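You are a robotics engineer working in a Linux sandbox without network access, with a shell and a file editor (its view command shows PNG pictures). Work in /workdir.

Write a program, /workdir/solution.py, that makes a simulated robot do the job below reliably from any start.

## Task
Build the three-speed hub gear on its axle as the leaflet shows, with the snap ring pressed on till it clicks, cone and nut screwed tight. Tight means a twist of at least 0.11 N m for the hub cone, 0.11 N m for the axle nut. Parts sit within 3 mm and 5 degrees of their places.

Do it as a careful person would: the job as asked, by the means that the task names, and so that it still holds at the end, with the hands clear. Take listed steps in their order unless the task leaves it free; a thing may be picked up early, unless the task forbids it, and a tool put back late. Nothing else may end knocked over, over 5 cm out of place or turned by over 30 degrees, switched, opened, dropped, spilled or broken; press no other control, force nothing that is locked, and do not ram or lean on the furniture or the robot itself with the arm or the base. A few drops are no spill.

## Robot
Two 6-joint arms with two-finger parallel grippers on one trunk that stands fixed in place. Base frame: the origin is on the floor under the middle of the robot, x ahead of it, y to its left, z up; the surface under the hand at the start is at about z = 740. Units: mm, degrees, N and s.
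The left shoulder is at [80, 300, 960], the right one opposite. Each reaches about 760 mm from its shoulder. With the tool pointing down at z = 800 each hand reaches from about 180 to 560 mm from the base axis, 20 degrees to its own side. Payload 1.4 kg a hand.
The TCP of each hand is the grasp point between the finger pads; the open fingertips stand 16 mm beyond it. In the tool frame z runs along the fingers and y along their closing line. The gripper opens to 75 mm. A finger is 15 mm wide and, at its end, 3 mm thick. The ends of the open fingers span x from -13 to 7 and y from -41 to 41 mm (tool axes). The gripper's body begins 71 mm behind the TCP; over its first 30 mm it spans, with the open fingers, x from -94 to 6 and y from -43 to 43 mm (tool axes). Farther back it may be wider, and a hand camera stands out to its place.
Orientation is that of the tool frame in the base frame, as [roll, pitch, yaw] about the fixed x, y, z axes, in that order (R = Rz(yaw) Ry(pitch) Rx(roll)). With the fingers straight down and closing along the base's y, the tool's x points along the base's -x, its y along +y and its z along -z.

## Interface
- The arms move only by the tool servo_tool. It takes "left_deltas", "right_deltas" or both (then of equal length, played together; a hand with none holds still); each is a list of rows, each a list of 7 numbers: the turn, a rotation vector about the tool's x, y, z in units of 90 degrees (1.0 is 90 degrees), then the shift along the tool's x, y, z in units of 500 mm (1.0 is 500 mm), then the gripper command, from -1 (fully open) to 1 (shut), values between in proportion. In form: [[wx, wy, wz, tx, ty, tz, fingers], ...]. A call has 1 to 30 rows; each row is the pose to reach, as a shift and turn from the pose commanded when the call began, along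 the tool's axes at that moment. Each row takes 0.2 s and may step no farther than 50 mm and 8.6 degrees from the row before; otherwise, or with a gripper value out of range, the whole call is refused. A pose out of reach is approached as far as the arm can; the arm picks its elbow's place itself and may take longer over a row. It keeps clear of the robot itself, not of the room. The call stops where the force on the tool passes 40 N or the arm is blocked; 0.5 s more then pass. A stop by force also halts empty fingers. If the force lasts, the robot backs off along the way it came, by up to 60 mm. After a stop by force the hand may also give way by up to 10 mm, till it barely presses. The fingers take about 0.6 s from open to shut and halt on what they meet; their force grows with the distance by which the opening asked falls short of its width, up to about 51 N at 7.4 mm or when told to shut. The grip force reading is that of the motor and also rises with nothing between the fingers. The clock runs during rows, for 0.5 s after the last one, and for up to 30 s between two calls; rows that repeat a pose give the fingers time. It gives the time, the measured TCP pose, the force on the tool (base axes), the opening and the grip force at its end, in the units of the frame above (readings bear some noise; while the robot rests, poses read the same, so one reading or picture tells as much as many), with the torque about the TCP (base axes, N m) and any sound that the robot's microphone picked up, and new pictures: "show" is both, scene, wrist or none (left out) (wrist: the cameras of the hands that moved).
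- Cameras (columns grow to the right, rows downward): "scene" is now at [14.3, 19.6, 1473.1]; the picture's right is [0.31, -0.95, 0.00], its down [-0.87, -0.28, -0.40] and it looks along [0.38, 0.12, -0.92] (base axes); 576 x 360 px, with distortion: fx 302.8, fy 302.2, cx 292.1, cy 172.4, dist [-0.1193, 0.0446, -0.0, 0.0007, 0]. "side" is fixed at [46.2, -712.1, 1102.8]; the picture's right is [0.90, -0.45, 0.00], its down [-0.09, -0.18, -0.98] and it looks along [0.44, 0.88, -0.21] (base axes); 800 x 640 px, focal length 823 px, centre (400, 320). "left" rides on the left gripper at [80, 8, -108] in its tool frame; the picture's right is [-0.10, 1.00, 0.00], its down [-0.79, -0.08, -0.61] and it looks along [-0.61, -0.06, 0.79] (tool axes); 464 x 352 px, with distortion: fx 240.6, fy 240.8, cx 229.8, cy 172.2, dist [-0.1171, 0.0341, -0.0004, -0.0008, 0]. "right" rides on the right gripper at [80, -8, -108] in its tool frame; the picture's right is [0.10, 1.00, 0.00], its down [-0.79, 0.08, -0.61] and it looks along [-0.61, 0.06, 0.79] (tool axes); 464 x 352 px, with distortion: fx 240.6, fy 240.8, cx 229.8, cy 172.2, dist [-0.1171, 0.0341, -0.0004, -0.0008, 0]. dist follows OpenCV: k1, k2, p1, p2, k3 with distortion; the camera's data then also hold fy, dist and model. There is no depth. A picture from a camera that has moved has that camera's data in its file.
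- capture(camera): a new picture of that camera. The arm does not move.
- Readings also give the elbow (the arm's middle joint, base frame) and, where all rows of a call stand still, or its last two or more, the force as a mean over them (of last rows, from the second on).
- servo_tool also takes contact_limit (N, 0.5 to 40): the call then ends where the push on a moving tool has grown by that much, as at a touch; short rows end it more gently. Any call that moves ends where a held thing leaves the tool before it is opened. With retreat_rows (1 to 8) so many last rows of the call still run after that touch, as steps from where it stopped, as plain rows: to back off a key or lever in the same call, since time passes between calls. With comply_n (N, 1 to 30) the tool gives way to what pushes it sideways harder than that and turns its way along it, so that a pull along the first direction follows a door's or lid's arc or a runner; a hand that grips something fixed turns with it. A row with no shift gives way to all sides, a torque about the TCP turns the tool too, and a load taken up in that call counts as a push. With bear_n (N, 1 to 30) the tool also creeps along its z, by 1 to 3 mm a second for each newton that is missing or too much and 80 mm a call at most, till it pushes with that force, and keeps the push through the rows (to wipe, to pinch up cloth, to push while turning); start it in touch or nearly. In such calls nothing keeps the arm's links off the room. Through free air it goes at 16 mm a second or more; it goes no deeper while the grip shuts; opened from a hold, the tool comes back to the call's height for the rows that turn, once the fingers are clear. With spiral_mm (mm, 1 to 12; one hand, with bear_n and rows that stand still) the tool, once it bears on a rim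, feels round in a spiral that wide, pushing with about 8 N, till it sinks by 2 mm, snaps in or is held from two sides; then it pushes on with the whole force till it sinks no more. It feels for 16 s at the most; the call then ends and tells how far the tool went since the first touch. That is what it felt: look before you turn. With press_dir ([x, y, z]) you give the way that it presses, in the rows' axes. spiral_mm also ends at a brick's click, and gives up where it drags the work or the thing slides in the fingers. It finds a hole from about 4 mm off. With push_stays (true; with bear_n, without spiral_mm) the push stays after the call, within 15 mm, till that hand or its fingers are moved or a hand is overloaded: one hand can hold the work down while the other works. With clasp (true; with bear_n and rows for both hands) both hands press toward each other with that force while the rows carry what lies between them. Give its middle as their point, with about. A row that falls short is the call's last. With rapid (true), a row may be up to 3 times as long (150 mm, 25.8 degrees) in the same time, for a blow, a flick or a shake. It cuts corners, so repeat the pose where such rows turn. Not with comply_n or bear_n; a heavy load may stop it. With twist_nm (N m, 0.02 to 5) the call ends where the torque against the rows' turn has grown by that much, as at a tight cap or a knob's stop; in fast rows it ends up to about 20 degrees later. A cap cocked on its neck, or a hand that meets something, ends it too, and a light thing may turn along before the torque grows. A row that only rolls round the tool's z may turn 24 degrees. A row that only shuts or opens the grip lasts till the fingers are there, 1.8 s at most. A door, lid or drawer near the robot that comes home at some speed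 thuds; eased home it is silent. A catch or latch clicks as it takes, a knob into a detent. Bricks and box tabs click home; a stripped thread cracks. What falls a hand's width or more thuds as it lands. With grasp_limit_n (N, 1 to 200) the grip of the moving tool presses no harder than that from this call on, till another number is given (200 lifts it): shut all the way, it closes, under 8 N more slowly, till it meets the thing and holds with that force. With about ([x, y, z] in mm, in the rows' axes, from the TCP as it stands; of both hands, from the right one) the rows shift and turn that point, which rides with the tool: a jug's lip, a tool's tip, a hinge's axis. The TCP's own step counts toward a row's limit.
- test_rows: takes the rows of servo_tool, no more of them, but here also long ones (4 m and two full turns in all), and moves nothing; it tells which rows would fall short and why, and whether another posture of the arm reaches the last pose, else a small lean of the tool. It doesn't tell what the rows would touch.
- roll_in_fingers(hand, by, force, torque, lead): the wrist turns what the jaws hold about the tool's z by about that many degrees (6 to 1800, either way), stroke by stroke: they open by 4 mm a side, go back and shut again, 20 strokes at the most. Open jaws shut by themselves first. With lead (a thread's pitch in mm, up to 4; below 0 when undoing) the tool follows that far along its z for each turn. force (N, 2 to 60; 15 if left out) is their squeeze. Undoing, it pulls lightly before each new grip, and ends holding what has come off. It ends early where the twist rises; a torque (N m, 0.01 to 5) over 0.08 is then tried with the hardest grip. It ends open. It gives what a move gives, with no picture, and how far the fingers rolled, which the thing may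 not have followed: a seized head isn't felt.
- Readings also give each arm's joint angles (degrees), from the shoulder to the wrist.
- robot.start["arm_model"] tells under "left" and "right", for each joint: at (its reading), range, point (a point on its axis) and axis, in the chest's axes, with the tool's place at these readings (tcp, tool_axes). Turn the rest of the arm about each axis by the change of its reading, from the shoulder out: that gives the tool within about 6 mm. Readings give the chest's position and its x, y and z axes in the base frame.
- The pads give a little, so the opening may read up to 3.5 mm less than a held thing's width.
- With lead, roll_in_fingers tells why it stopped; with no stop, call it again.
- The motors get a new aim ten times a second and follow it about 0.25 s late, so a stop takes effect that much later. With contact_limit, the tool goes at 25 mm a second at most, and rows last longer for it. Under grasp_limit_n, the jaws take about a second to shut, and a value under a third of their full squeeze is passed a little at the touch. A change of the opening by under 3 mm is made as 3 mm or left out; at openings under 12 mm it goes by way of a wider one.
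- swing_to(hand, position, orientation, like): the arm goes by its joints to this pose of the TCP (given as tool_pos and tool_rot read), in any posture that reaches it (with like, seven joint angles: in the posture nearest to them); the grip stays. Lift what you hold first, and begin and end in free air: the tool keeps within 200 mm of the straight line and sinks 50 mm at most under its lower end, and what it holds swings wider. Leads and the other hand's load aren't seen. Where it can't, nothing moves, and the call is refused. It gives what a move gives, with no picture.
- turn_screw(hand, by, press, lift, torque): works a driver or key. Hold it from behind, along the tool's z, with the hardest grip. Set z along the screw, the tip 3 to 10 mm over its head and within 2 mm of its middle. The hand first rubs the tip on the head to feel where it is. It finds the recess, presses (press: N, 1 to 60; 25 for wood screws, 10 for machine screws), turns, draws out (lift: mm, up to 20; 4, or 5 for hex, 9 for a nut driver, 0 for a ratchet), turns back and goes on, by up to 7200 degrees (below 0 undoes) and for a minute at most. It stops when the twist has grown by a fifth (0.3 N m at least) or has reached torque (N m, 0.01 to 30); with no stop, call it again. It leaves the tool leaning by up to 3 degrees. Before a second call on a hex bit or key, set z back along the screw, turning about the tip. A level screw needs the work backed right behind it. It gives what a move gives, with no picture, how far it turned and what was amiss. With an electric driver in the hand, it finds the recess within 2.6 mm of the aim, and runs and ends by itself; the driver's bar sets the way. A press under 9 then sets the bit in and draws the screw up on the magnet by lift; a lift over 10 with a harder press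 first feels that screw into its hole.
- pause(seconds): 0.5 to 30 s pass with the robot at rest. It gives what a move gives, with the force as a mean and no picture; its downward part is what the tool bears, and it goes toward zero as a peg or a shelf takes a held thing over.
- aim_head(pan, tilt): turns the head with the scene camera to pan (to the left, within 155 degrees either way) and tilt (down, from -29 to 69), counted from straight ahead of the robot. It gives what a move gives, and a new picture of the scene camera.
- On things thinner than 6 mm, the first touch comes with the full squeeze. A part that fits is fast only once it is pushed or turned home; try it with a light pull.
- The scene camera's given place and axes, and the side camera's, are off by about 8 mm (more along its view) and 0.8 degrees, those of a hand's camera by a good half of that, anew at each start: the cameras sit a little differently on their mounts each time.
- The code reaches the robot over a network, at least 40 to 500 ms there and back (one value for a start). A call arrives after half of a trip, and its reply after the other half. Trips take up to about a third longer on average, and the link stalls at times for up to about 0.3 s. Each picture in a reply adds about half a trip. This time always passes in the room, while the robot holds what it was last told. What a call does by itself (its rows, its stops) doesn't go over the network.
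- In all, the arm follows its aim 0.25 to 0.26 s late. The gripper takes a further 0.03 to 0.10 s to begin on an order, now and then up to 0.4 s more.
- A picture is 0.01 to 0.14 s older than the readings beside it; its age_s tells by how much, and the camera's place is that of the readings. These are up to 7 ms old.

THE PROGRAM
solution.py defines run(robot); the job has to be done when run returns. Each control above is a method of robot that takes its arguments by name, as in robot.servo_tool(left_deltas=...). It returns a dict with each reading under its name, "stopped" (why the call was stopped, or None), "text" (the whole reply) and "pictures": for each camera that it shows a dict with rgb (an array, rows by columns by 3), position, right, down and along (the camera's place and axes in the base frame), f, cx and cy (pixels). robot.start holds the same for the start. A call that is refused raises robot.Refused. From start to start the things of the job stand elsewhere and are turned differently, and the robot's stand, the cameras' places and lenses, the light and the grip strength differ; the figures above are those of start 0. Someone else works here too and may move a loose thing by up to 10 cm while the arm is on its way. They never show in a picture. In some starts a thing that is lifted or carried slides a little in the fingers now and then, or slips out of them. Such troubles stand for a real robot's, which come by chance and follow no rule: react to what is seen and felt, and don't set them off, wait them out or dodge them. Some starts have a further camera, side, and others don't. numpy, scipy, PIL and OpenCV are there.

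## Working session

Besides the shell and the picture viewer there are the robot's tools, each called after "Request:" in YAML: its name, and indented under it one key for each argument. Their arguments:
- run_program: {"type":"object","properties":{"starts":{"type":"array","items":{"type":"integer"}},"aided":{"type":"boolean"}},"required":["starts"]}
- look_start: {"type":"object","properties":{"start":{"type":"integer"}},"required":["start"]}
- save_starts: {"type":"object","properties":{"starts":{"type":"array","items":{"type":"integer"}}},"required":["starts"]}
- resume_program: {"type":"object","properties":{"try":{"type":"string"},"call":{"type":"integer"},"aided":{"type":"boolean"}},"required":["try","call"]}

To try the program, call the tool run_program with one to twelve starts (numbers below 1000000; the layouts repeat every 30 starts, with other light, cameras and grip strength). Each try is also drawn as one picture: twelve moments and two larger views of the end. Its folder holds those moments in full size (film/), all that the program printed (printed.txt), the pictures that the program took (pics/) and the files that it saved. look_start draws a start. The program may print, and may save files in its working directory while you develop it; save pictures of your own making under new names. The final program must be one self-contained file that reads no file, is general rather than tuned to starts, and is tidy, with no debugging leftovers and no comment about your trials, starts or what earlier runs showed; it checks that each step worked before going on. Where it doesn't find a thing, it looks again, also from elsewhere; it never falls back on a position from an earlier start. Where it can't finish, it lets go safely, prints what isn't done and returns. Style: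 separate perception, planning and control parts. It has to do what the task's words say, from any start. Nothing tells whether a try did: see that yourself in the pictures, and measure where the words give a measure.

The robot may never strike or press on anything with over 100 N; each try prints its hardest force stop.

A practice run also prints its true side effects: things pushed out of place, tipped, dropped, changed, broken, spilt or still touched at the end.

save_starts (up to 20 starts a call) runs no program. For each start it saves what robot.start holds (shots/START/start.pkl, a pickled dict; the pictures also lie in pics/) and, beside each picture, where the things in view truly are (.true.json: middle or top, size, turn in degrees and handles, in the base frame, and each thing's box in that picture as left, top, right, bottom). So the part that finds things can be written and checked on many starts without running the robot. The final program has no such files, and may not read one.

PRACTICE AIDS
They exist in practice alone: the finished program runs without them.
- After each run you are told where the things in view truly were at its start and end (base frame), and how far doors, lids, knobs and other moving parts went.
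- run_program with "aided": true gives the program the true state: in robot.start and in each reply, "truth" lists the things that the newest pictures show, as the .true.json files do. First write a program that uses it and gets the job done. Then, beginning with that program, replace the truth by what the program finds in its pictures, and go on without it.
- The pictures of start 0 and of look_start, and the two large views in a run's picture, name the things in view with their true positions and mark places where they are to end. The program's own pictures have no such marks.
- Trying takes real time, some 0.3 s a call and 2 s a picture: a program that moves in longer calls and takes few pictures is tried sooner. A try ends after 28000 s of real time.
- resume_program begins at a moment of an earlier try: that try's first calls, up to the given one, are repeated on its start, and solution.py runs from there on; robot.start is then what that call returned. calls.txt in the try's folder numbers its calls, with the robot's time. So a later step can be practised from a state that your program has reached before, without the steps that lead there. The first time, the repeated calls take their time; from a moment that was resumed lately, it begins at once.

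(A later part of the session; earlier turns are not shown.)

View /workdir/pics/a.png

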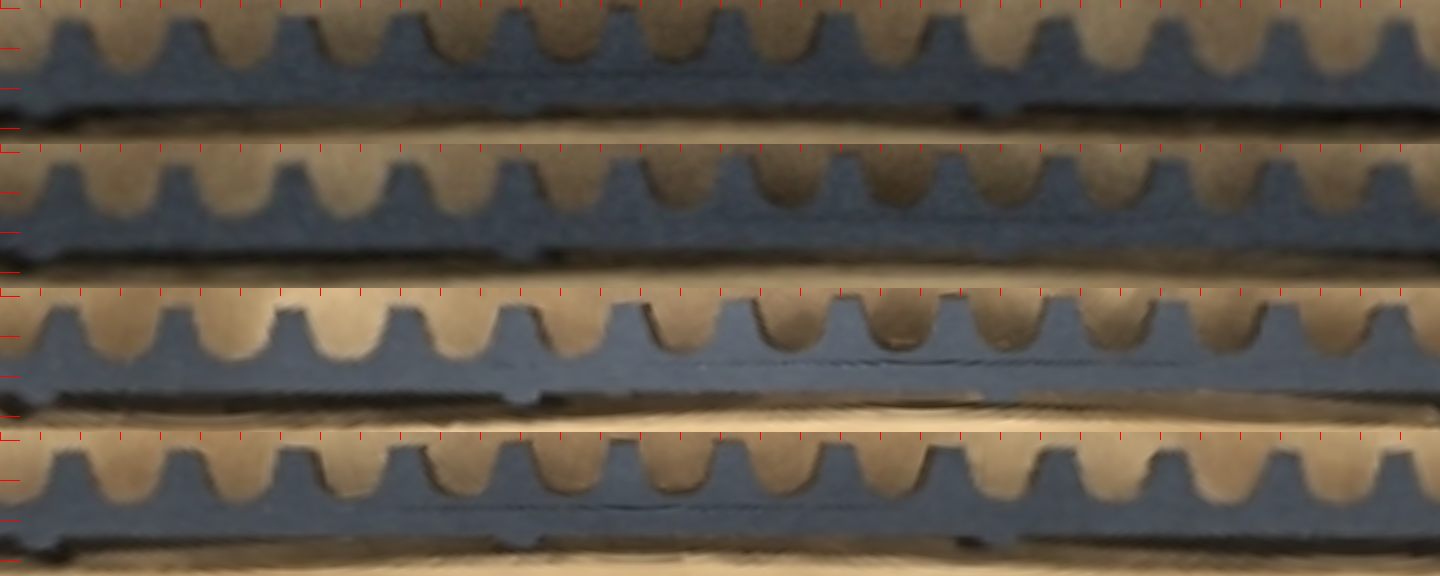

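```bash
cd /workdir; ls; wc -l src/* dev/*.py; cat build.py
```

```text
build.py
dev
pics
runs
shots
show0.py
show1.py
solution.py
src
start0
    13 src/00_head.py
   114 src/10_geometry.py
    83 src/20_kinematics.py
    93 src/30_shapes.py
    44 src/32_models.py
   160 src/40_vision.py
    46 src/42_colour.py
    99 src/45_calibration.py
    42 src/47_finding.py
   121 src/60_arm.py
    40 dev/base.py
    19 dev/dimfit.py
    56 dev/dims.py
    61 dev/dv.py
    51 dev/fing.py
    17 dev/fx.py
    14 dev/fxall.py
    31 dev/geo1.py
    22 dev/geo2.py
    27 dev/kerr.py
    56 dev/kerr2.py
    29 dev/kin.py
   813 dev/lib.py
    11 dev/mont.py
    15 dev/plot.py
    10 dev/steps.py
    14 dev/stiff.py
    23 dev/t1.py
    34 dev/tray.py
    33 dev/truecam.py
   126 dev/vis.py
    39 dev/x_ctl.py
    15 dev/x_sweep.py
  2371 total
#!/usr/bin/env python3
import sys,glob
s=''.join(open(f).read() for f in sorted(glob.glob('/workdir/src/*.py'))).rstrip()+'\n'
open('/workdir/dev/lib.py','w').write(s)
for f in sys.argv[1:]: s+='\n\n'+open('/workdir/dev/'+f).read()
compile(s,'solution.py','exec')
open('/workdir/solution.py','w').write(s)
```

```bash
cd /workdir; cat src/00_head.py src/10_geometry.py src/20_kinematics.py src/30_shapes.py src/32_models.py
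```

```text
"""Builds the three-speed hub gear on its axle."""

import collections
import functools
import itertools
import math

import cv2
import numpy as np
from scipy.linalg import block_diag
from scipy.spatial import ConvexHull
from scipy.spatial.transform import Rotation

# ---------------------------------------------------------------------------
# Geometry: millimetres and degrees, poses as 4 x 4 matrices
# ---------------------------------------------------------------------------

TABLE = 740.0
UP = np.array([0.0, 0.0, 1.0])


def rot(vector):
    """Rotation matrix of a rotation vector."""
    return cv2.Rodrigues(np.radians(np.asarray(vector, float)))[0]


def rotvec(R):
    """Rotation vector of a rotation matrix."""
    w = np.array([R[2, 1] - R[1, 2], R[0, 2] - R[2, 0], R[1, 0] - R[0, 1]]) / 2
    sine, cosine = np.linalg.norm(w), (np.trace(R) - 1) / 2
    if sine < 1e-4 and cosine < 0:
        return np.degrees(cv2.Rodrigues(R)[0].ravel())
    return np.degrees(w * (np.arctan2(sine, cosine) / sine if sine > 1e-12 else 1))


def frame(position=(0, 0, 0), R=None):
    T = np.eye(4)
    T[:3, 3] = position
    if R is not None:
        T[:3, :3] = R
    return T


def twist(x):
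    """Pose of a shift x[:3] and a rotation vector x[3:]."""
    return frame(x[:3], rot(x[3:6]))


def untwist(T):
    return np.r_[T[:3, 3], rotvec(T[:3, :3])]


def inv(T):
    return frame(-T[:3, :3].T @ T[:3, 3], T[:3, :3].T)


def apply(T, points):
    return np.asarray(points, float) @ T[:3, :3].T + T[:3, 3]


def shifted(T, shift):
    """T moved along the axes of the base frame."""
    return frame(shift) @ T


def raised(T, height):
    return shifted(T, UP * height)


def turned(T, vector, about):
    """T turned by a rotation vector about a point of the base frame."""
    return frame(about, rot(vector)) @ frame(-np.asarray(about, float)) @ T


def between(A, B, part):
    """The pose that lies the given part of the way from A to B."""
    R = A[:3, :3] @ rot(rotvec(A[:3, :3].T @ B[:3, :3]) * part)
    return frame(A[:3, 3] + (B[:3, 3] - A[:3, 3]) * part, R)


def upright(position, yaw=0.0):
    return frame(position, rot(UP * yaw))


def leaning(position, azimuth, pitch):
    """Tool pose with a level closing line, the fingers leaning out by pitch toward azimuth."""
    return frame(position, rot(UP * azimuth) @ rot((0, -pitch, 0)) @ np.diag([-1.0, 1.0, -1.0]))


def heading(vector):
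    return np.degrees(np.arctan2(vector[1], vector[0]))


def direction(azimuth):
    return rot(UP * azimuth)[:, 0]


def yaw_of(T):
    return np.degrees(np.arctan2(T[1, 0] - T[0, 1], T[0, 0] + T[1, 1]))


def tilt_of(T):
    return np.degrees(np.arccos(np.clip(T[2, 2], -1, 1)))


def azimuth_of(tool):
    return heading(tool[:3, 1]) - 90


def wrap(angle, period=360.0):
    return (angle + period / 2) % period - period / 2


def norm(vector):
    return float(np.linalg.norm(vector))


def ngon(radius, corners, phase=0.0, centre=(0, 0)):
    angles = np.radians(phase) + np.arange(corners) * 2 * np.pi / corners
    return np.c_[np.cos(angles), np.sin(angles)] * radius + centre


def rectangle(length, width, centre=(0, 0), yaw=0.0):
    corners = np.array([[1, 1], [-1, 1], [-1, -1], [1, -1]]) * (length / 2, width / 2)
    return corners @ rot(UP * yaw)[:2, :2].T + centre


# ---------------------------------------------------------------------------
# Kinematics
# ---------------------------------------------------------------------------

class Chain:
    """Nominal kinematics of one arm. Joints: swivel, shoulder, elbow, wrist pitch, yaw and roll."""

    AXES = (2, 1, 1, 1, 0, 2)
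    MASSES = np.array([0.0, 1.47, 0.98, 0.47, 0.40, 0.70])

    def __init__(self, model, chest):
        real = [i for i, axis in enumerate(model["axis"]) if norm(axis) > 0.5]
        points = np.array(model["point"])[real] + chest
        axes = np.array(model["axis"])[real]
        tool = frame(np.array(model["tcp"]) + chest, rot(rotvec(np.array(model["tool_axes"]).T)))
        wrist = points[5] + axes[5] * np.dot(points[4] - points[5], axes[5])
        self.base = np.r_[points[0, :2], points[1, 2]]
        self.links = np.zeros((6, 3))
        self.links[0] = self.base
        self.links[1, 0] = norm(points[1] - self.base)
        self.links[2:5, 2] = [norm(points[2] - points[1]), norm(points[3] - points[2]), norm(wrist - points[3])]
        self.tip = -apply(inv(tool), wrist)
        self.centres = np.r_[self.links[1:] / 2, [UP * 0.45 * self.tip[2]]]
        at = self.joints(tool)
        signs = np.sign([np.dot(T[:3, k], a) for T, k, a in zip(self.frames(at), self.AXES, axes)])
        travel = np.array(model["range"])[real] - np.array(model["at"])[real, None]
        self.limits = np.sort(at[:, None] + signs[:, None] * travel, axis=1)
        self.limits[2, 0] = 0.0

    def frames(self, q):
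        """Frames of the six links and of the tool."""
        T, out = np.eye(4), []
        for link, axis, angle in zip(self.links, self.AXES, np.radians(q)):
            i, j = (axis + 1) % 3, (axis + 2) % 3
            step = frame(link)
            step[i, i] = step[j, j] = math.cos(angle)
            step[j, i] = math.sin(angle)
            step[i, j] = -step[j, i]
            T = T @ step
            out.append(T)
        return np.array(out + [T @ frame(self.tip)])

    def tool(self, q):
        return self.frames(q)[6]

    def joints(self, T):
        """Joint angles for a tool pose; out of reach the elbow comes out straight."""
        wrist = T[:3, 3] - T[:3, :3] @ self.tip - self.base
        swivel = math.atan2(wrist[1], wrist[0])
        cos, sin = math.cos(swivel), math.sin(swivel)
        ahead, aside = cos * T[0] + sin * T[1], cos * T[1] - sin * T[0]
        lean = math.atan2(ahead[2], T[2, 2]) % (2 * math.pi)
        upper, fore, hand = self.links[2:5, 2]
        out = math.hypot(wrist[0], wrist[1]) - self.links[1, 0] - hand * math.sin(lean)
        up = wrist[2] - hand * math.cos(lean)
        elbow = math.acos(min(1, max(-1, (out ** 2 + up ** 2 - upper ** 2 - fore ** 2) / (2 * upper * fore))))
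        shoulder = math.atan2(out, up) - math.atan2(fore * math.sin(elbow), upper + fore * math.cos(elbow))
        yaw = -math.asin(min(1, max(-1, aside[2])))
        return np.degrees([swivel, shoulder, elbow, lean - shoulder - elbow, yaw, math.atan2(aside[0], aside[1])])

    def margin(self, q):
        """Degrees between the joints and their nearest limit."""
        return min((q - self.limits[:, 0]).min(), (self.limits[:, 1] - q).min())

    def axes(self, frames):
        return frames[np.arange(6), :3, self.AXES]

    def gravity(self, q):
        """Torque (N m) of the arm's own weight about each joint."""
        frames = self.frames(q)
        centres = np.einsum("nij,nj->ni", frames[:6, :3, :3], self.centres) + frames[:6, :3, 3]
        mass = np.cumsum(self.MASSES[::-1])[::-1]
        moment = np.cumsum((centres * self.MASSES[:, None])[::-1], axis=0)[::-1] - mass[:, None] * frames[:6, :3, 3]
        axes = self.axes(frames)
        return 9.81e-3 * (moment[:, 0] * axes[:, 1] - moment[:, 1] * axes[:, 0])

    def torques(self, q, force, moment=(0, 0, 0)):
        """Joint torques (N m) with which the TCP exerts a force and a moment."""
        frames = self.frames(q)
        levers = (frames[6, :3, 3] - frames[:6, :3, 3]) / 1000
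        return (self.axes(frames) * (np.cross(levers, force) + moment)).sum(1)


# ---------------------------------------------------------------------------
# Models of the things, in their own frames (z up, origin under the middle)
# ---------------------------------------------------------------------------

class Shape:
    """Upright cylinders and convex solids, with sample points on the edges that a camera can see."""

    def __init__(self, spacing=1.5):
        self.spacing = spacing
        self.points = np.zeros((0, 3))
        self.tangents = np.zeros((0, 3))
        self.cylinders = []
        self.solids = []

    def _samples(self, length, least):
        return max(least, round(length / self.spacing))

    def _edge(self, points, tangents):
        self.points = np.r_[self.points, points]
        self.tangents = np.r_[self.tangents, tangents]
        return self

    def line(self, start, end):
        span = np.subtract(end, start)
        n = self._samples(norm(span), 1)
        return self._edge(start + np.outer((np.arange(n) + 0.5) / n, span), np.tile(span / norm(span), (n, 1)))

    def circle(self, radius, z, centre=(0, 0)):
        unit = ngon(1, self._samples(2 * np.pi * radius, 10))
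        return self._edge(np.c_[unit * radius + centre, 0 * unit[:, 0] + z], np.c_[-unit[:, 1], unit[:, 0], 0 * unit[:, 0]])

    def outline(self, corners, z):
        for start, end in zip(corners, np.roll(corners, -1, 0)):
            self.line(np.r_[start, z], np.r_[end, z])
        return self

    def cylinder(self, radius, low, high, centre=(0, 0), rims=(True, True), flanks=True):
        self.cylinders.append((*centre, radius, low, high, self._samples(high - low, 2) if flanks else 0))
        for z, seen in zip((low, high), rims):
            if seen:
                self.circle(radius, z, centre)
        return self

    def solid(self, corners):
        """A convex body that hides things but has no edges of its own."""
        corners = np.asarray(corners, float)
        self.solids.append((np.unique(ConvexHull(corners).equations.round(4), axis=0), corners))
        return self

    def prism(self, corners, low, high):
        self.solid([(*corner, z) for corner in corners for z in (low, high)])
        for corner in corners:
            self.line(np.r_[corner, low], np.r_[corner, high])
        return self.outline(corners, low).outline(corners, high)

    def edges(self, eye):
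        """Points and tangents of all edges, with the cylinders' flanks as seen from eye."""
        points, tangents = [self.points], [self.tangents]
        for x, y, radius, low, high, n in self.cylinders:
            toward = math.atan2(eye[1] - y, eye[0] - x)
            spread = math.acos(min(1, radius / max(1e-6, math.hypot(eye[0] - x, eye[1] - y))))
            for angle in (toward + spread, toward - spread):
                foot = (x + radius * math.cos(angle), y + radius * math.sin(angle), low)
                points.append(foot + np.outer((np.arange(n) + 0.5) / max(n, 1), UP * (high - low)))
                tangents.append(np.tile(UP, (n, 1)))
        return np.concatenate(points), np.concatenate(tangents)

    def hides(self, points, eye, grow):
        """Which of the points the shape, grown by so much, hides from eye."""
        rays, hidden = eye - points, np.zeros(len(points), bool)
        with np.errstate(all="ignore"):
            a = (rays[:, :2] ** 2).sum(1)
            for x, y, radius, low, high, _ in self.cylinders:
                offsets = points[:, :2] - (x, y)
                b = (offsets * rays[:, :2]).sum(1)
                root = np.sqrt(b * b - a * ((offsets ** 2).sum(1) - (radius + grow) ** 2))
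                under, over = (low - grow - points[:, 2]) / rays[:, 2], (high + grow - points[:, 2]) / rays[:, 2]
                enter = np.maximum(np.maximum((-b - root) / a, np.minimum(under, over)), 0)
                hidden |= enter < np.minimum(np.minimum((-b + root) / a, np.maximum(under, over)), 1)
            for planes, _ in self.solids:
                slopes = rays @ planes[:, :3].T
                cuts = (grow - planes[:, 3] - points @ planes[:, :3].T) / slopes
                hidden |= np.where(slopes < 0, cuts, 0).max(1, initial=0) < np.where(slopes >= 0, cuts, 1).min(1, initial=1)
        return hidden

    def hulls(self):
        """The corners of each convex body."""
        rounds = [np.array([(*corner, z) for corner in ngon(radius, 24, 0, (x, y)) for z in (low, high)])
                  for x, y, radius, low, high, _ in self.cylinders]
        return rounds + [corners for _, corners in self.solids]


def mirrored(points, opening):
    """Points of one finger (y counted from its pad), placed on both fingers."""
    return [(np.array(points, float) + (0, opening / 2, 0)) * (1, side, 1) for side in (1, -1)]


def finger_outline(opening):
    """The edges of the fingers that the hand's own camera sees."""
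    shape = Shape(2)
    for chain in ([(4.87, 0, 16.45), (4.87, 3.34, 16.45), (5.57, 7.77, -11.25), (5.51, 23.16, -48)],
                  [(5.58, 3.36, -50), (4.87, 0, 16.45), (-5.98, 0, 14.33), (-20.68, 0.5, 0),
                   (-40.42, 1.86, -22), (-56.06, 2.78, -40)]):
        for points in mirrored(chain, opening):
            for start, end in zip(points, points[1:]):
                shape.line(start, end)
    return shape


def box(x, y, z):
    return list(itertools.product(x, y, z))


@functools.lru_cache(maxsize=None)
def hand_shape(opening, with_camera=True):
    """The gripper's bodies in the tool frame."""
    sections = [[(4.9, 0, 16.5), (4.9, 3.3, 16.5), (-6, 0, 14.3), (-6, 3.3, 14.3)],
                [(5.6, 1.4, -11), (5.6, 7.8, -11), (-31, 1.2, -11), (-31, 6, -11)],
                [(5.6, 3.3, -48), (5.6, 23.2, -48), (-64, 3.2, -48), (-64, 20, -48)]]
    shape = Shape()
    for corners in (sections[0] + sections[1], sections[1] + sections[2], box((-92, 6), (3, 24), (-70, -48))):
        for finger in mirrored(corners, opening):
            shape.solid(finger)
    shape.solid(box((-94, 6), (-45, 45), (-130, -56)))
    if with_camera:
        shape.solid(box((0, 100), (-28, 28), (-132, -88)))
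    return shape


FIXTURE = (Shape(2.5).prism(rectangle(64, 96), 0, 7.25).prism(rectangle(39.5, 39.5), 7.25, 28.2)
           .cylinder(12.76, 28.2, 40.8).cylinder(8.6, 40.8, 59).cylinder(8.57, 59, 69.6, rims=(False, True))
           .cylinder(4.67, 69.6, 145, rims=(False, False)).circle(3.66, 146.7))
for bolt in rectangle(40.1, 74.3):
    FIXTURE.circle(4.9, 11.45, bolt)
```

```bash
cd /workdir; cat src/40_vision.py src/42_colour.py src/45_calibration.py
```

```text
# ---------------------------------------------------------------------------
# Perception: fitting models to pictures
# ---------------------------------------------------------------------------

class View:
    """A picture with its lens, the camera's pose and the robot's own parts that stand in it."""

    def __init__(self, picture, pose, blockers=()):
        self.rgb = picture["rgb"]
        self.focal = np.array([picture["f"], picture.get("fy", picture["f"])])
        self.centre = np.array([picture["cx"], picture["cy"]])
        self.distortion = np.array(picture.get("dist", [0] * 5), float)
        self.pose = pose
        self.blockers = list(blockers)
        self.slack = 1.0

    def image(self):
        """The picture with its noise smoothed and its shadows lifted."""
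        return cv2.GaussianBlur(255 * (self.rgb.astype(np.float32) / 255) ** 0.8, (0, 0), 0.6)

    def contrast(self):
        return contrast_to_bench(self.rgb)

    def clear(self):
        """The pixels that no part of the robot covers."""
        return ~silhouette(self, self.blockers, 3)

    def pixels(self, points):
        """Pixels of points given in the camera's frame."""
        depth = np.maximum(points[:, 2], 1)
        x, y = np.clip(points[:, 0] / depth, -3, 3), np.clip(points[:, 1] / depth, -3, 3)
        r2 = x * x + y * y
        k1, k2, p1, p2, k3 = self.distortion
        gain = 1 + r2 * (k1 + r2 * (k2 + r2 * k3))
        return np.c_[x * gain + 2 * p1 * x * y + p2 * (r2 + 2 * x * x),
                     y * gain + p1 * (r2 + 2 * y * y) + 2 * p2 * x * y] * self.focal + self.centre

    def project(self, points):
        return self.pixels(apply(inv(self.pose), np.reshape(points, (-1, 3))))

    def on_level(self, pixels, z):
        """Where the rays through the pixels meet the level z."""
        lens = np.array([[self.focal[0], 0, self.centre[0]], [0, self.focal[1], self.centre[1]], [0, 0, 1]])
        flat = cv2.undistortPoints(np.reshape(pixels, (-1, 1, 2)).astype(float), lens, self.distortion)[:, 0]
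        rays = np.c_[flat, np.ones(len(flat))] @ self.pose[:3, :3].T
        return self.pose[:3, 3] + rays * ((z - self.pose[2, 3]) / np.minimum(rays[:, 2:], -1e-3))

    def inside(self, pixels, border=3):
        return ((pixels > border) & (pixels < np.array(self.rgb.shape[1::-1]) - 1 - border)).all(-1)

    def edges(self, shape, pose, others=()):
        """The shape's visible edge samples: points, pixels, image normals and weights."""
        to_camera = inv(self.pose) @ pose
        eye = inv(to_camera)[:3, 3]
        points, tangents = shape.edges(eye)
        seen = apply(to_camera, points)
        pixels = self.pixels(seen)
        keep = self.inside(pixels) & (seen[:, 2] > 20) & ~shape.hides(points, eye, -0.2)
        for other, at in (*others, *self.blockers):
            into = inv(at)
            keep[keep] = ~other.hides(apply(into @ pose, points[keep]), apply(into, self.pose[:3, 3]), 0.4)
        points, pixels = points[keep], pixels[keep]
        along = self.pixels(apply(to_camera, points + 0.5 * tangents[keep])) - pixels
        length = np.linalg.norm(along, axis=1) + 1e-9
        normals = np.c_[-along[:, 1], along[:, 0]] / length[:, None]
        return points, pixels, normals, np.minimum(1, length * shape.spacing)

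    def seek(self, pixels, normals, reach):
        """Offset along each normal to the likeliest edge in the picture, and how distinct it is (0 to 1)."""
        steps = np.arange(-reach - 1.5, reach + 1.51, 0.5)
        lines = pixels[:, None] + steps[None, :, None] * normals[:, None]
        across = np.c_[normals[:, 1], -normals[:, 0]][:, None]
        profile = sum(sample(self.image, lines + side * across) for side in (-0.8, 0, 0.8)) / 3
        slope = cv2.blur(np.linalg.norm(profile[:, 2:] - profile[:, :-2], axis=2), (3, 1))
        left, middle, right, steps = slope[:, :-2], slope[:, 1:-1], slope[:, 2:], steps[2:-2]
        merit = np.sqrt(middle) * ((middle >= left) & (middle > right)) * np.exp(-(steps / reach) ** 2)
        best = np.arange(len(pixels)), merit.argmax(1)
        bend = np.minimum(left[best] - 2 * middle[best] + right[best], -1e-6)
        offsets = steps[best[1]] + np.clip(0.25 * (left[best] - right[best]) / bend, -0.5, 0.5)
        return offsets, np.clip((middle[best] - 3) / 8, 0, 1) * (merit[best] > 0)

    def gradients(self, pose, points, normals):
        """How far edge samples move along their normals when the shape shifts and turns in its own frame."""
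        to_camera = inv(self.pose) @ pose
        seen = apply(to_camera, points)
        pixels = self.pixels(seen)
        shift = np.array([((self.pixels(seen + 0.05 * axis) - pixels) * normals).sum(1) / 0.05
                          for axis in to_camera[:3, :3].T]).T
        return np.c_[shift, np.radians(np.cross(points, shift))]


def sample(image, pixels):
    pixels = pixels.astype(np.float32)
    return cv2.remap(image, pixels[..., 0], pixels[..., 1], cv2.INTER_LINEAR, borderMode=cv2.BORDER_REPLICATE)


Fit = collections.namedtuple("Fit", "pose score samples information")
EDGE_NOISE = 0.8


def spread(shift, turn, pose=None, about=(0, 0, 0)):
    """Covariance of a pose in its own frame, from deviations along and about the base frame's axes."""
    R = np.eye(3) if pose is None else pose[:3, :3].T
    mix = np.zeros((6, 6))
    mix[:3, :3] = mix[3:, 3:] = R
    mix[:3, 3:] = np.radians(np.cross(about, R.T).T)
    return mix @ np.diag(np.r_[np.ones(3) * shift, np.ones(3) * turn] ** 2) @ mix.T


def fit(shape, pose, covariance, views, others=(), reaches=(4, 3, 2, 2)):
    """Moves a shape from a first guess till its edges lie on those in the pictures."""
    x, shifts = np.zeros(6), np.zeros(2 * len(views))
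    prior = block_diag(np.linalg.inv(covariance), *[np.eye(2) / view.slack ** 2 for view in views])
    for reach in reaches:
        at, rows = pose @ twist(x), []
        for i, view in enumerate(views):
            points, pixels, normals, weights = view.edges(shape, at, others)
            if len(points):
                offsets, distinct = view.seek(pixels + shifts[2 * i:2 * i + 2], normals, reach)
                slide = np.zeros((len(points), len(shifts)))
                slide[:, 2 * i:2 * i + 2] = normals
                rows.append(np.c_[offsets, weights, distinct, view.gradients(at, points, normals), slide])
        if sum(map(len, rows)) < 6:
            return Fit(pose, 0.0, 0.0, np.zeros((6, 6)))
        rows = np.concatenate(rows)
        offsets, weights, distinct, J = rows[:, 0], rows[:, 1], rows[:, 2], rows[:, 3:]
        step = np.zeros(J.shape[1])
        for scale in reach / np.array([1, 1.7, 2.4, 3]):
            w = weights * distinct / (1 + ((J @ step - offsets) / scale) ** 2) ** 2 / EDGE_NOISE ** 2
            information = J.T @ (J * w[:, None])
            step = np.linalg.solve(information + prior, J.T @ (w * offsets) - prior @ np.r_[x, shifts])
        x, shifts = x + step[:6], shifts + step[6:]
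    agree = distinct * np.exp(-((J @ step - offsets) / 0.9) ** 2)
    return Fit(pose @ twist(x), float(agree @ weights / weights.sum()), float(weights.sum()), information[:6, :6])


def match(view, shape, pose, span, others=(), step=1.5):
    """The shift in the picture, of span pixels at most, that best lays the shape's edges on the picture's."""
    _, pixels, normals, weights = view.edges(shape, pose, others)
    if len(pixels) < 6:
        return np.zeros(2), 0.0
    few = slice(None, None, 1 + len(pixels) // 200)
    pixels, normals, weights = pixels[few], normals[few], weights[few]
    steps = np.arange(-math.ceil(span / step), math.ceil(span / step) + 1) * step
    shifts = np.stack(np.meshgrid(steps, steps), -1).reshape(-1, 1, 2)
    right, down = (sample(cv2.Sobel(view.image, -1, dx, 1 - dx) / 8, pixels + shifts) for dx in (1, 0))
    across = np.linalg.norm(right * normals[:, :1] + down * normals[:, 1:], axis=2)
    along = np.linalg.norm(right * normals[:, 1:] - down * normals[:, :1], axis=2)
    merit = ((across - along) / (across + along + 6)) @ weights / weights.sum()
    return shifts[merit.argmax(), 0], float(merit.max())


def slid(view, pose, shift):
    """The pose moved along its level so that it appears shifted by so many pixels."""
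    return frame(view.on_level(view.project(pose[:3, 3]) + shift, pose[2, 3])[0], pose[:3, :3])


def tints(rgb):
    """Log ratios of red and of blue to green, and the log of green."""
    logs = np.log(cv2.GaussianBlur(rgb.astype(np.float32), (0, 0), 0.8) + 8)
    return np.dstack([logs[..., 0] - logs[..., 1], logs[..., 2] - logs[..., 1], logs[..., 1]])


def contrast_to_bench(rgb):
    """The tints of a picture less those of the green bench round about."""
    tint = tints(rgb)
    green = (tint[..., :2].max(2) < -0.02) & (tint[..., :2].sum(2) < -0.17) & (tint[..., 2] > 4.3)
    if green.sum() < 500:
        return tint - np.float32([-0.2, -0.17, 4.95])
    usual = np.median(tint[green], axis=0)
    plain = (np.abs(tint - usual) < (0.09, 0.09, 0.6)).all(2).astype(np.float32)[..., None]
    small = cv2.resize(np.dstack([tint * plain, plain]), None, fx=0.125, fy=0.125, interpolation=cv2.INTER_AREA)
    small = cv2.GaussianBlur(small, (0, 0), 2.5) + np.r_[usual, 1].astype(np.float32) * 0.002
    return tint - cv2.resize(small[..., :3] / small[..., 3:], rgb.shape[1::-1])


def stands_out(contrast):
    """How surely (0 to 1) each pixel shows something other than the bench."""
    hue = np.hypot(contrast[..., 0], contrast[..., 1])
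    return np.clip(np.maximum(hue / 0.26, np.abs(contrast[..., 2] + 0.1) / 0.8), 0, 1)


def silhouette(view, things, grow=0):
    """Mask of the pixels that the shapes cover."""
    mask = np.zeros(view.rgb.shape[:2], np.uint8)
    for shape, pose in things:
        for corners in shape.hulls:
            seen = apply(inv(view.pose) @ pose, corners)
            seen = seen[(seen[:, 2] > 5) & (np.abs(seen[:, :2]).max(1) < 2.5 * seen[:, 2])]
            if len(seen) > 2:
                cv2.fillConvexPoly(mask, cv2.convexHull((view.pixels(seen) * 16).round().astype(np.int32)), 1, shift=4)
    return cv2.dilate(mask, np.ones((2 * grow + 1,) * 2, np.uint8)) > 0


def blobs(mask, least):
    """The pixels of each patch of a mask."""
    count, labels, stats, _ = cv2.connectedComponentsWithStats(mask.astype(np.uint8))
    for label in range(1, count):
        left, top, width, height, area = stats[label]
        if area >= least:
            yield np.argwhere(labels[top:top + height, left:left + width] == label)[:, ::-1] + (left, top)


# ---------------------------------------------------------------------------
# Perception: where the hands and their cameras truly are
# ---------------------------------------------------------------------------

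Posture = collections.namedtuple("Posture", "joints lag")
Sighting = collections.namedtuple("Sighting", "body posture landmark seen weight")


class Body:
    """One arm as it truly is: joint offsets, sag, backlash, and the camera's seat on the hand."""

    EXPECTED = np.array([[0] * 6, [0, 0.1, 0.1, 0.4, 0.4, 0.4], [-0.06] * 6, [0] * 6], float).ravel()
    DEVIATION = np.array([[1.5, 1.5, 2, 3, 3, 3], [0.01, 0.1, 0.1, 0.4, 0.4, 0.4], [0.06] * 6,
                          [2, 2, 2, 0.5, 0.5, 0.5]]).ravel()

    def __init__(self, chain, mount):
        self.chain = chain
        self.mount = mount
        self.errors = self.EXPECTED.copy()

    def _terms(self, posture):
        return np.array([np.ones(6), self.chain.gravity(posture.joints), np.tanh(posture.lag / 0.15)])

    def _bend(self, posture):
        return (self._terms(posture) * self.errors[:18].reshape(3, 6)).sum(0)

    def tool(self, posture):
        return self.chain.tool(posture.joints + self._bend(posture)) @ twist(self.errors[18:])

    def camera(self, posture):
        return self.tool(posture) @ self.mount

    def joints(self, tool, lag=np.zeros(6)):
        """The joint readings at which the tool truly has this pose."""
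        true = self.chain.joints(tool @ inv(twist(self.errors[18:])))
        return true - self._bend(Posture(true - self.errors[:6], lag))

    def sensitivity(self, posture, pose):
        """How a pose that rides with the hand moves, in its own frame, with each error."""
        frames = self.chain.frames(posture.joints + self._bend(posture))
        axes = np.r_[self.chain.axes(frames), frames[6, :3, :3].T]
        pivots = frames[[0, 1, 2, 3, 4, 5, 6, 6, 6], :3, 3]
        R = pose[:3, :3]
        turns = np.c_[np.radians(np.cross(axes, pose[:3, 3] - pivots)) @ R, axes @ R].T
        shifts = np.c_[axes[6:] @ R, np.zeros((3, 3))].T
        return np.hstack([turns[:, :6] * term for term in self._terms(posture)] + [shifts, turns[:, 6:]])

    def find_mount(self, pictures, opening):
        """Fits the camera's seat on the hand to the fingers in its pictures."""
        fingers = finger_outline(opening)
        views = [View(picture, self.mount) for picture in pictures]
        shift = np.median([match(view, fingers, np.eye(4), 27)[0] for view in views], axis=0)
        guess = frame(self.mount[:3, :2] @ shift * norm(self.mount[:3, 3]) / views[0].focal[0])
        for view in views:
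            view.slack = 0.05
        found = fit(fingers, guess, spread(5, 0.5, about=self.mount[:3, 3]), views, reaches=(8, 6, 4, 3, 2, 2))
        self.mount = inv(found.pose) @ self.mount
        return found.score


class Calibration:
    """Adjusts the arms' errors and the places of landmarks on the table to all sightings."""

    UNMODELLED = np.diag([0.4] * 3 + [0.1] * 3) ** 2

    def __init__(self, bodies):
        self.bodies = bodies
        self.places = {}
        self.sightings = []

    def add(self, body, posture, landmark, camera, found):
        """Takes in a fit of a landmark, made with the camera assumed at the given pose."""
        self.places.setdefault(landmark, upright((*found.pose[:2, 3], TABLE), yaw_of(found.pose)))
        noise = np.linalg.inv(found.information / 3 + 1e-4 * np.eye(6)) + self.UNMODELLED
        weight = np.linalg.cholesky(np.linalg.inv(noise)).T
        self.sightings.append(Sighting(body, posture, landmark, inv(camera) @ found.pose, weight))

    def solve(self, rounds=3):
        size, names = len(Body.EXPECTED), list(self.places)
        first = size * len(self.bodies)
        prior = np.r_[np.tile(Body.DEVIATION, len(self.bodies)), np.full(3 * len(names), 100.0)] ** -2
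        for _ in range(rounds):
            state = np.concatenate([body.errors - Body.EXPECTED for body in self.bodies] + [np.zeros(3 * len(names))])
            normal, pull = np.diag(prior), -prior * state
            for body, posture, landmark, seen, weight in self.sightings:
                pose, J = body.camera(posture) @ seen, np.zeros((6, len(prior)))
                J[:, size * self.bodies.index(body) + np.arange(size)] = body.sensitivity(posture, pose)
                J[[0, 1, 5], first + 3 * names.index(landmark) + np.arange(3)] = -1
                misfit, J = weight @ untwist(inv(self.places[landmark]) @ pose), weight @ J
                trust = min(1, 3 / max(norm(misfit), 1e-6))
                normal += trust * J.T @ J
                pull -= trust * J.T @ misfit
            step = np.linalg.solve(normal, pull)
            for body, change in zip(self.bodies, step[:first].reshape(-1, size)):
                body.errors += change
            for name, (x, y, yaw) in zip(names, step[first:].reshape(-1, 3)):
                self.places[name] = self.places[name] @ upright((x, y, 0), yaw)
```

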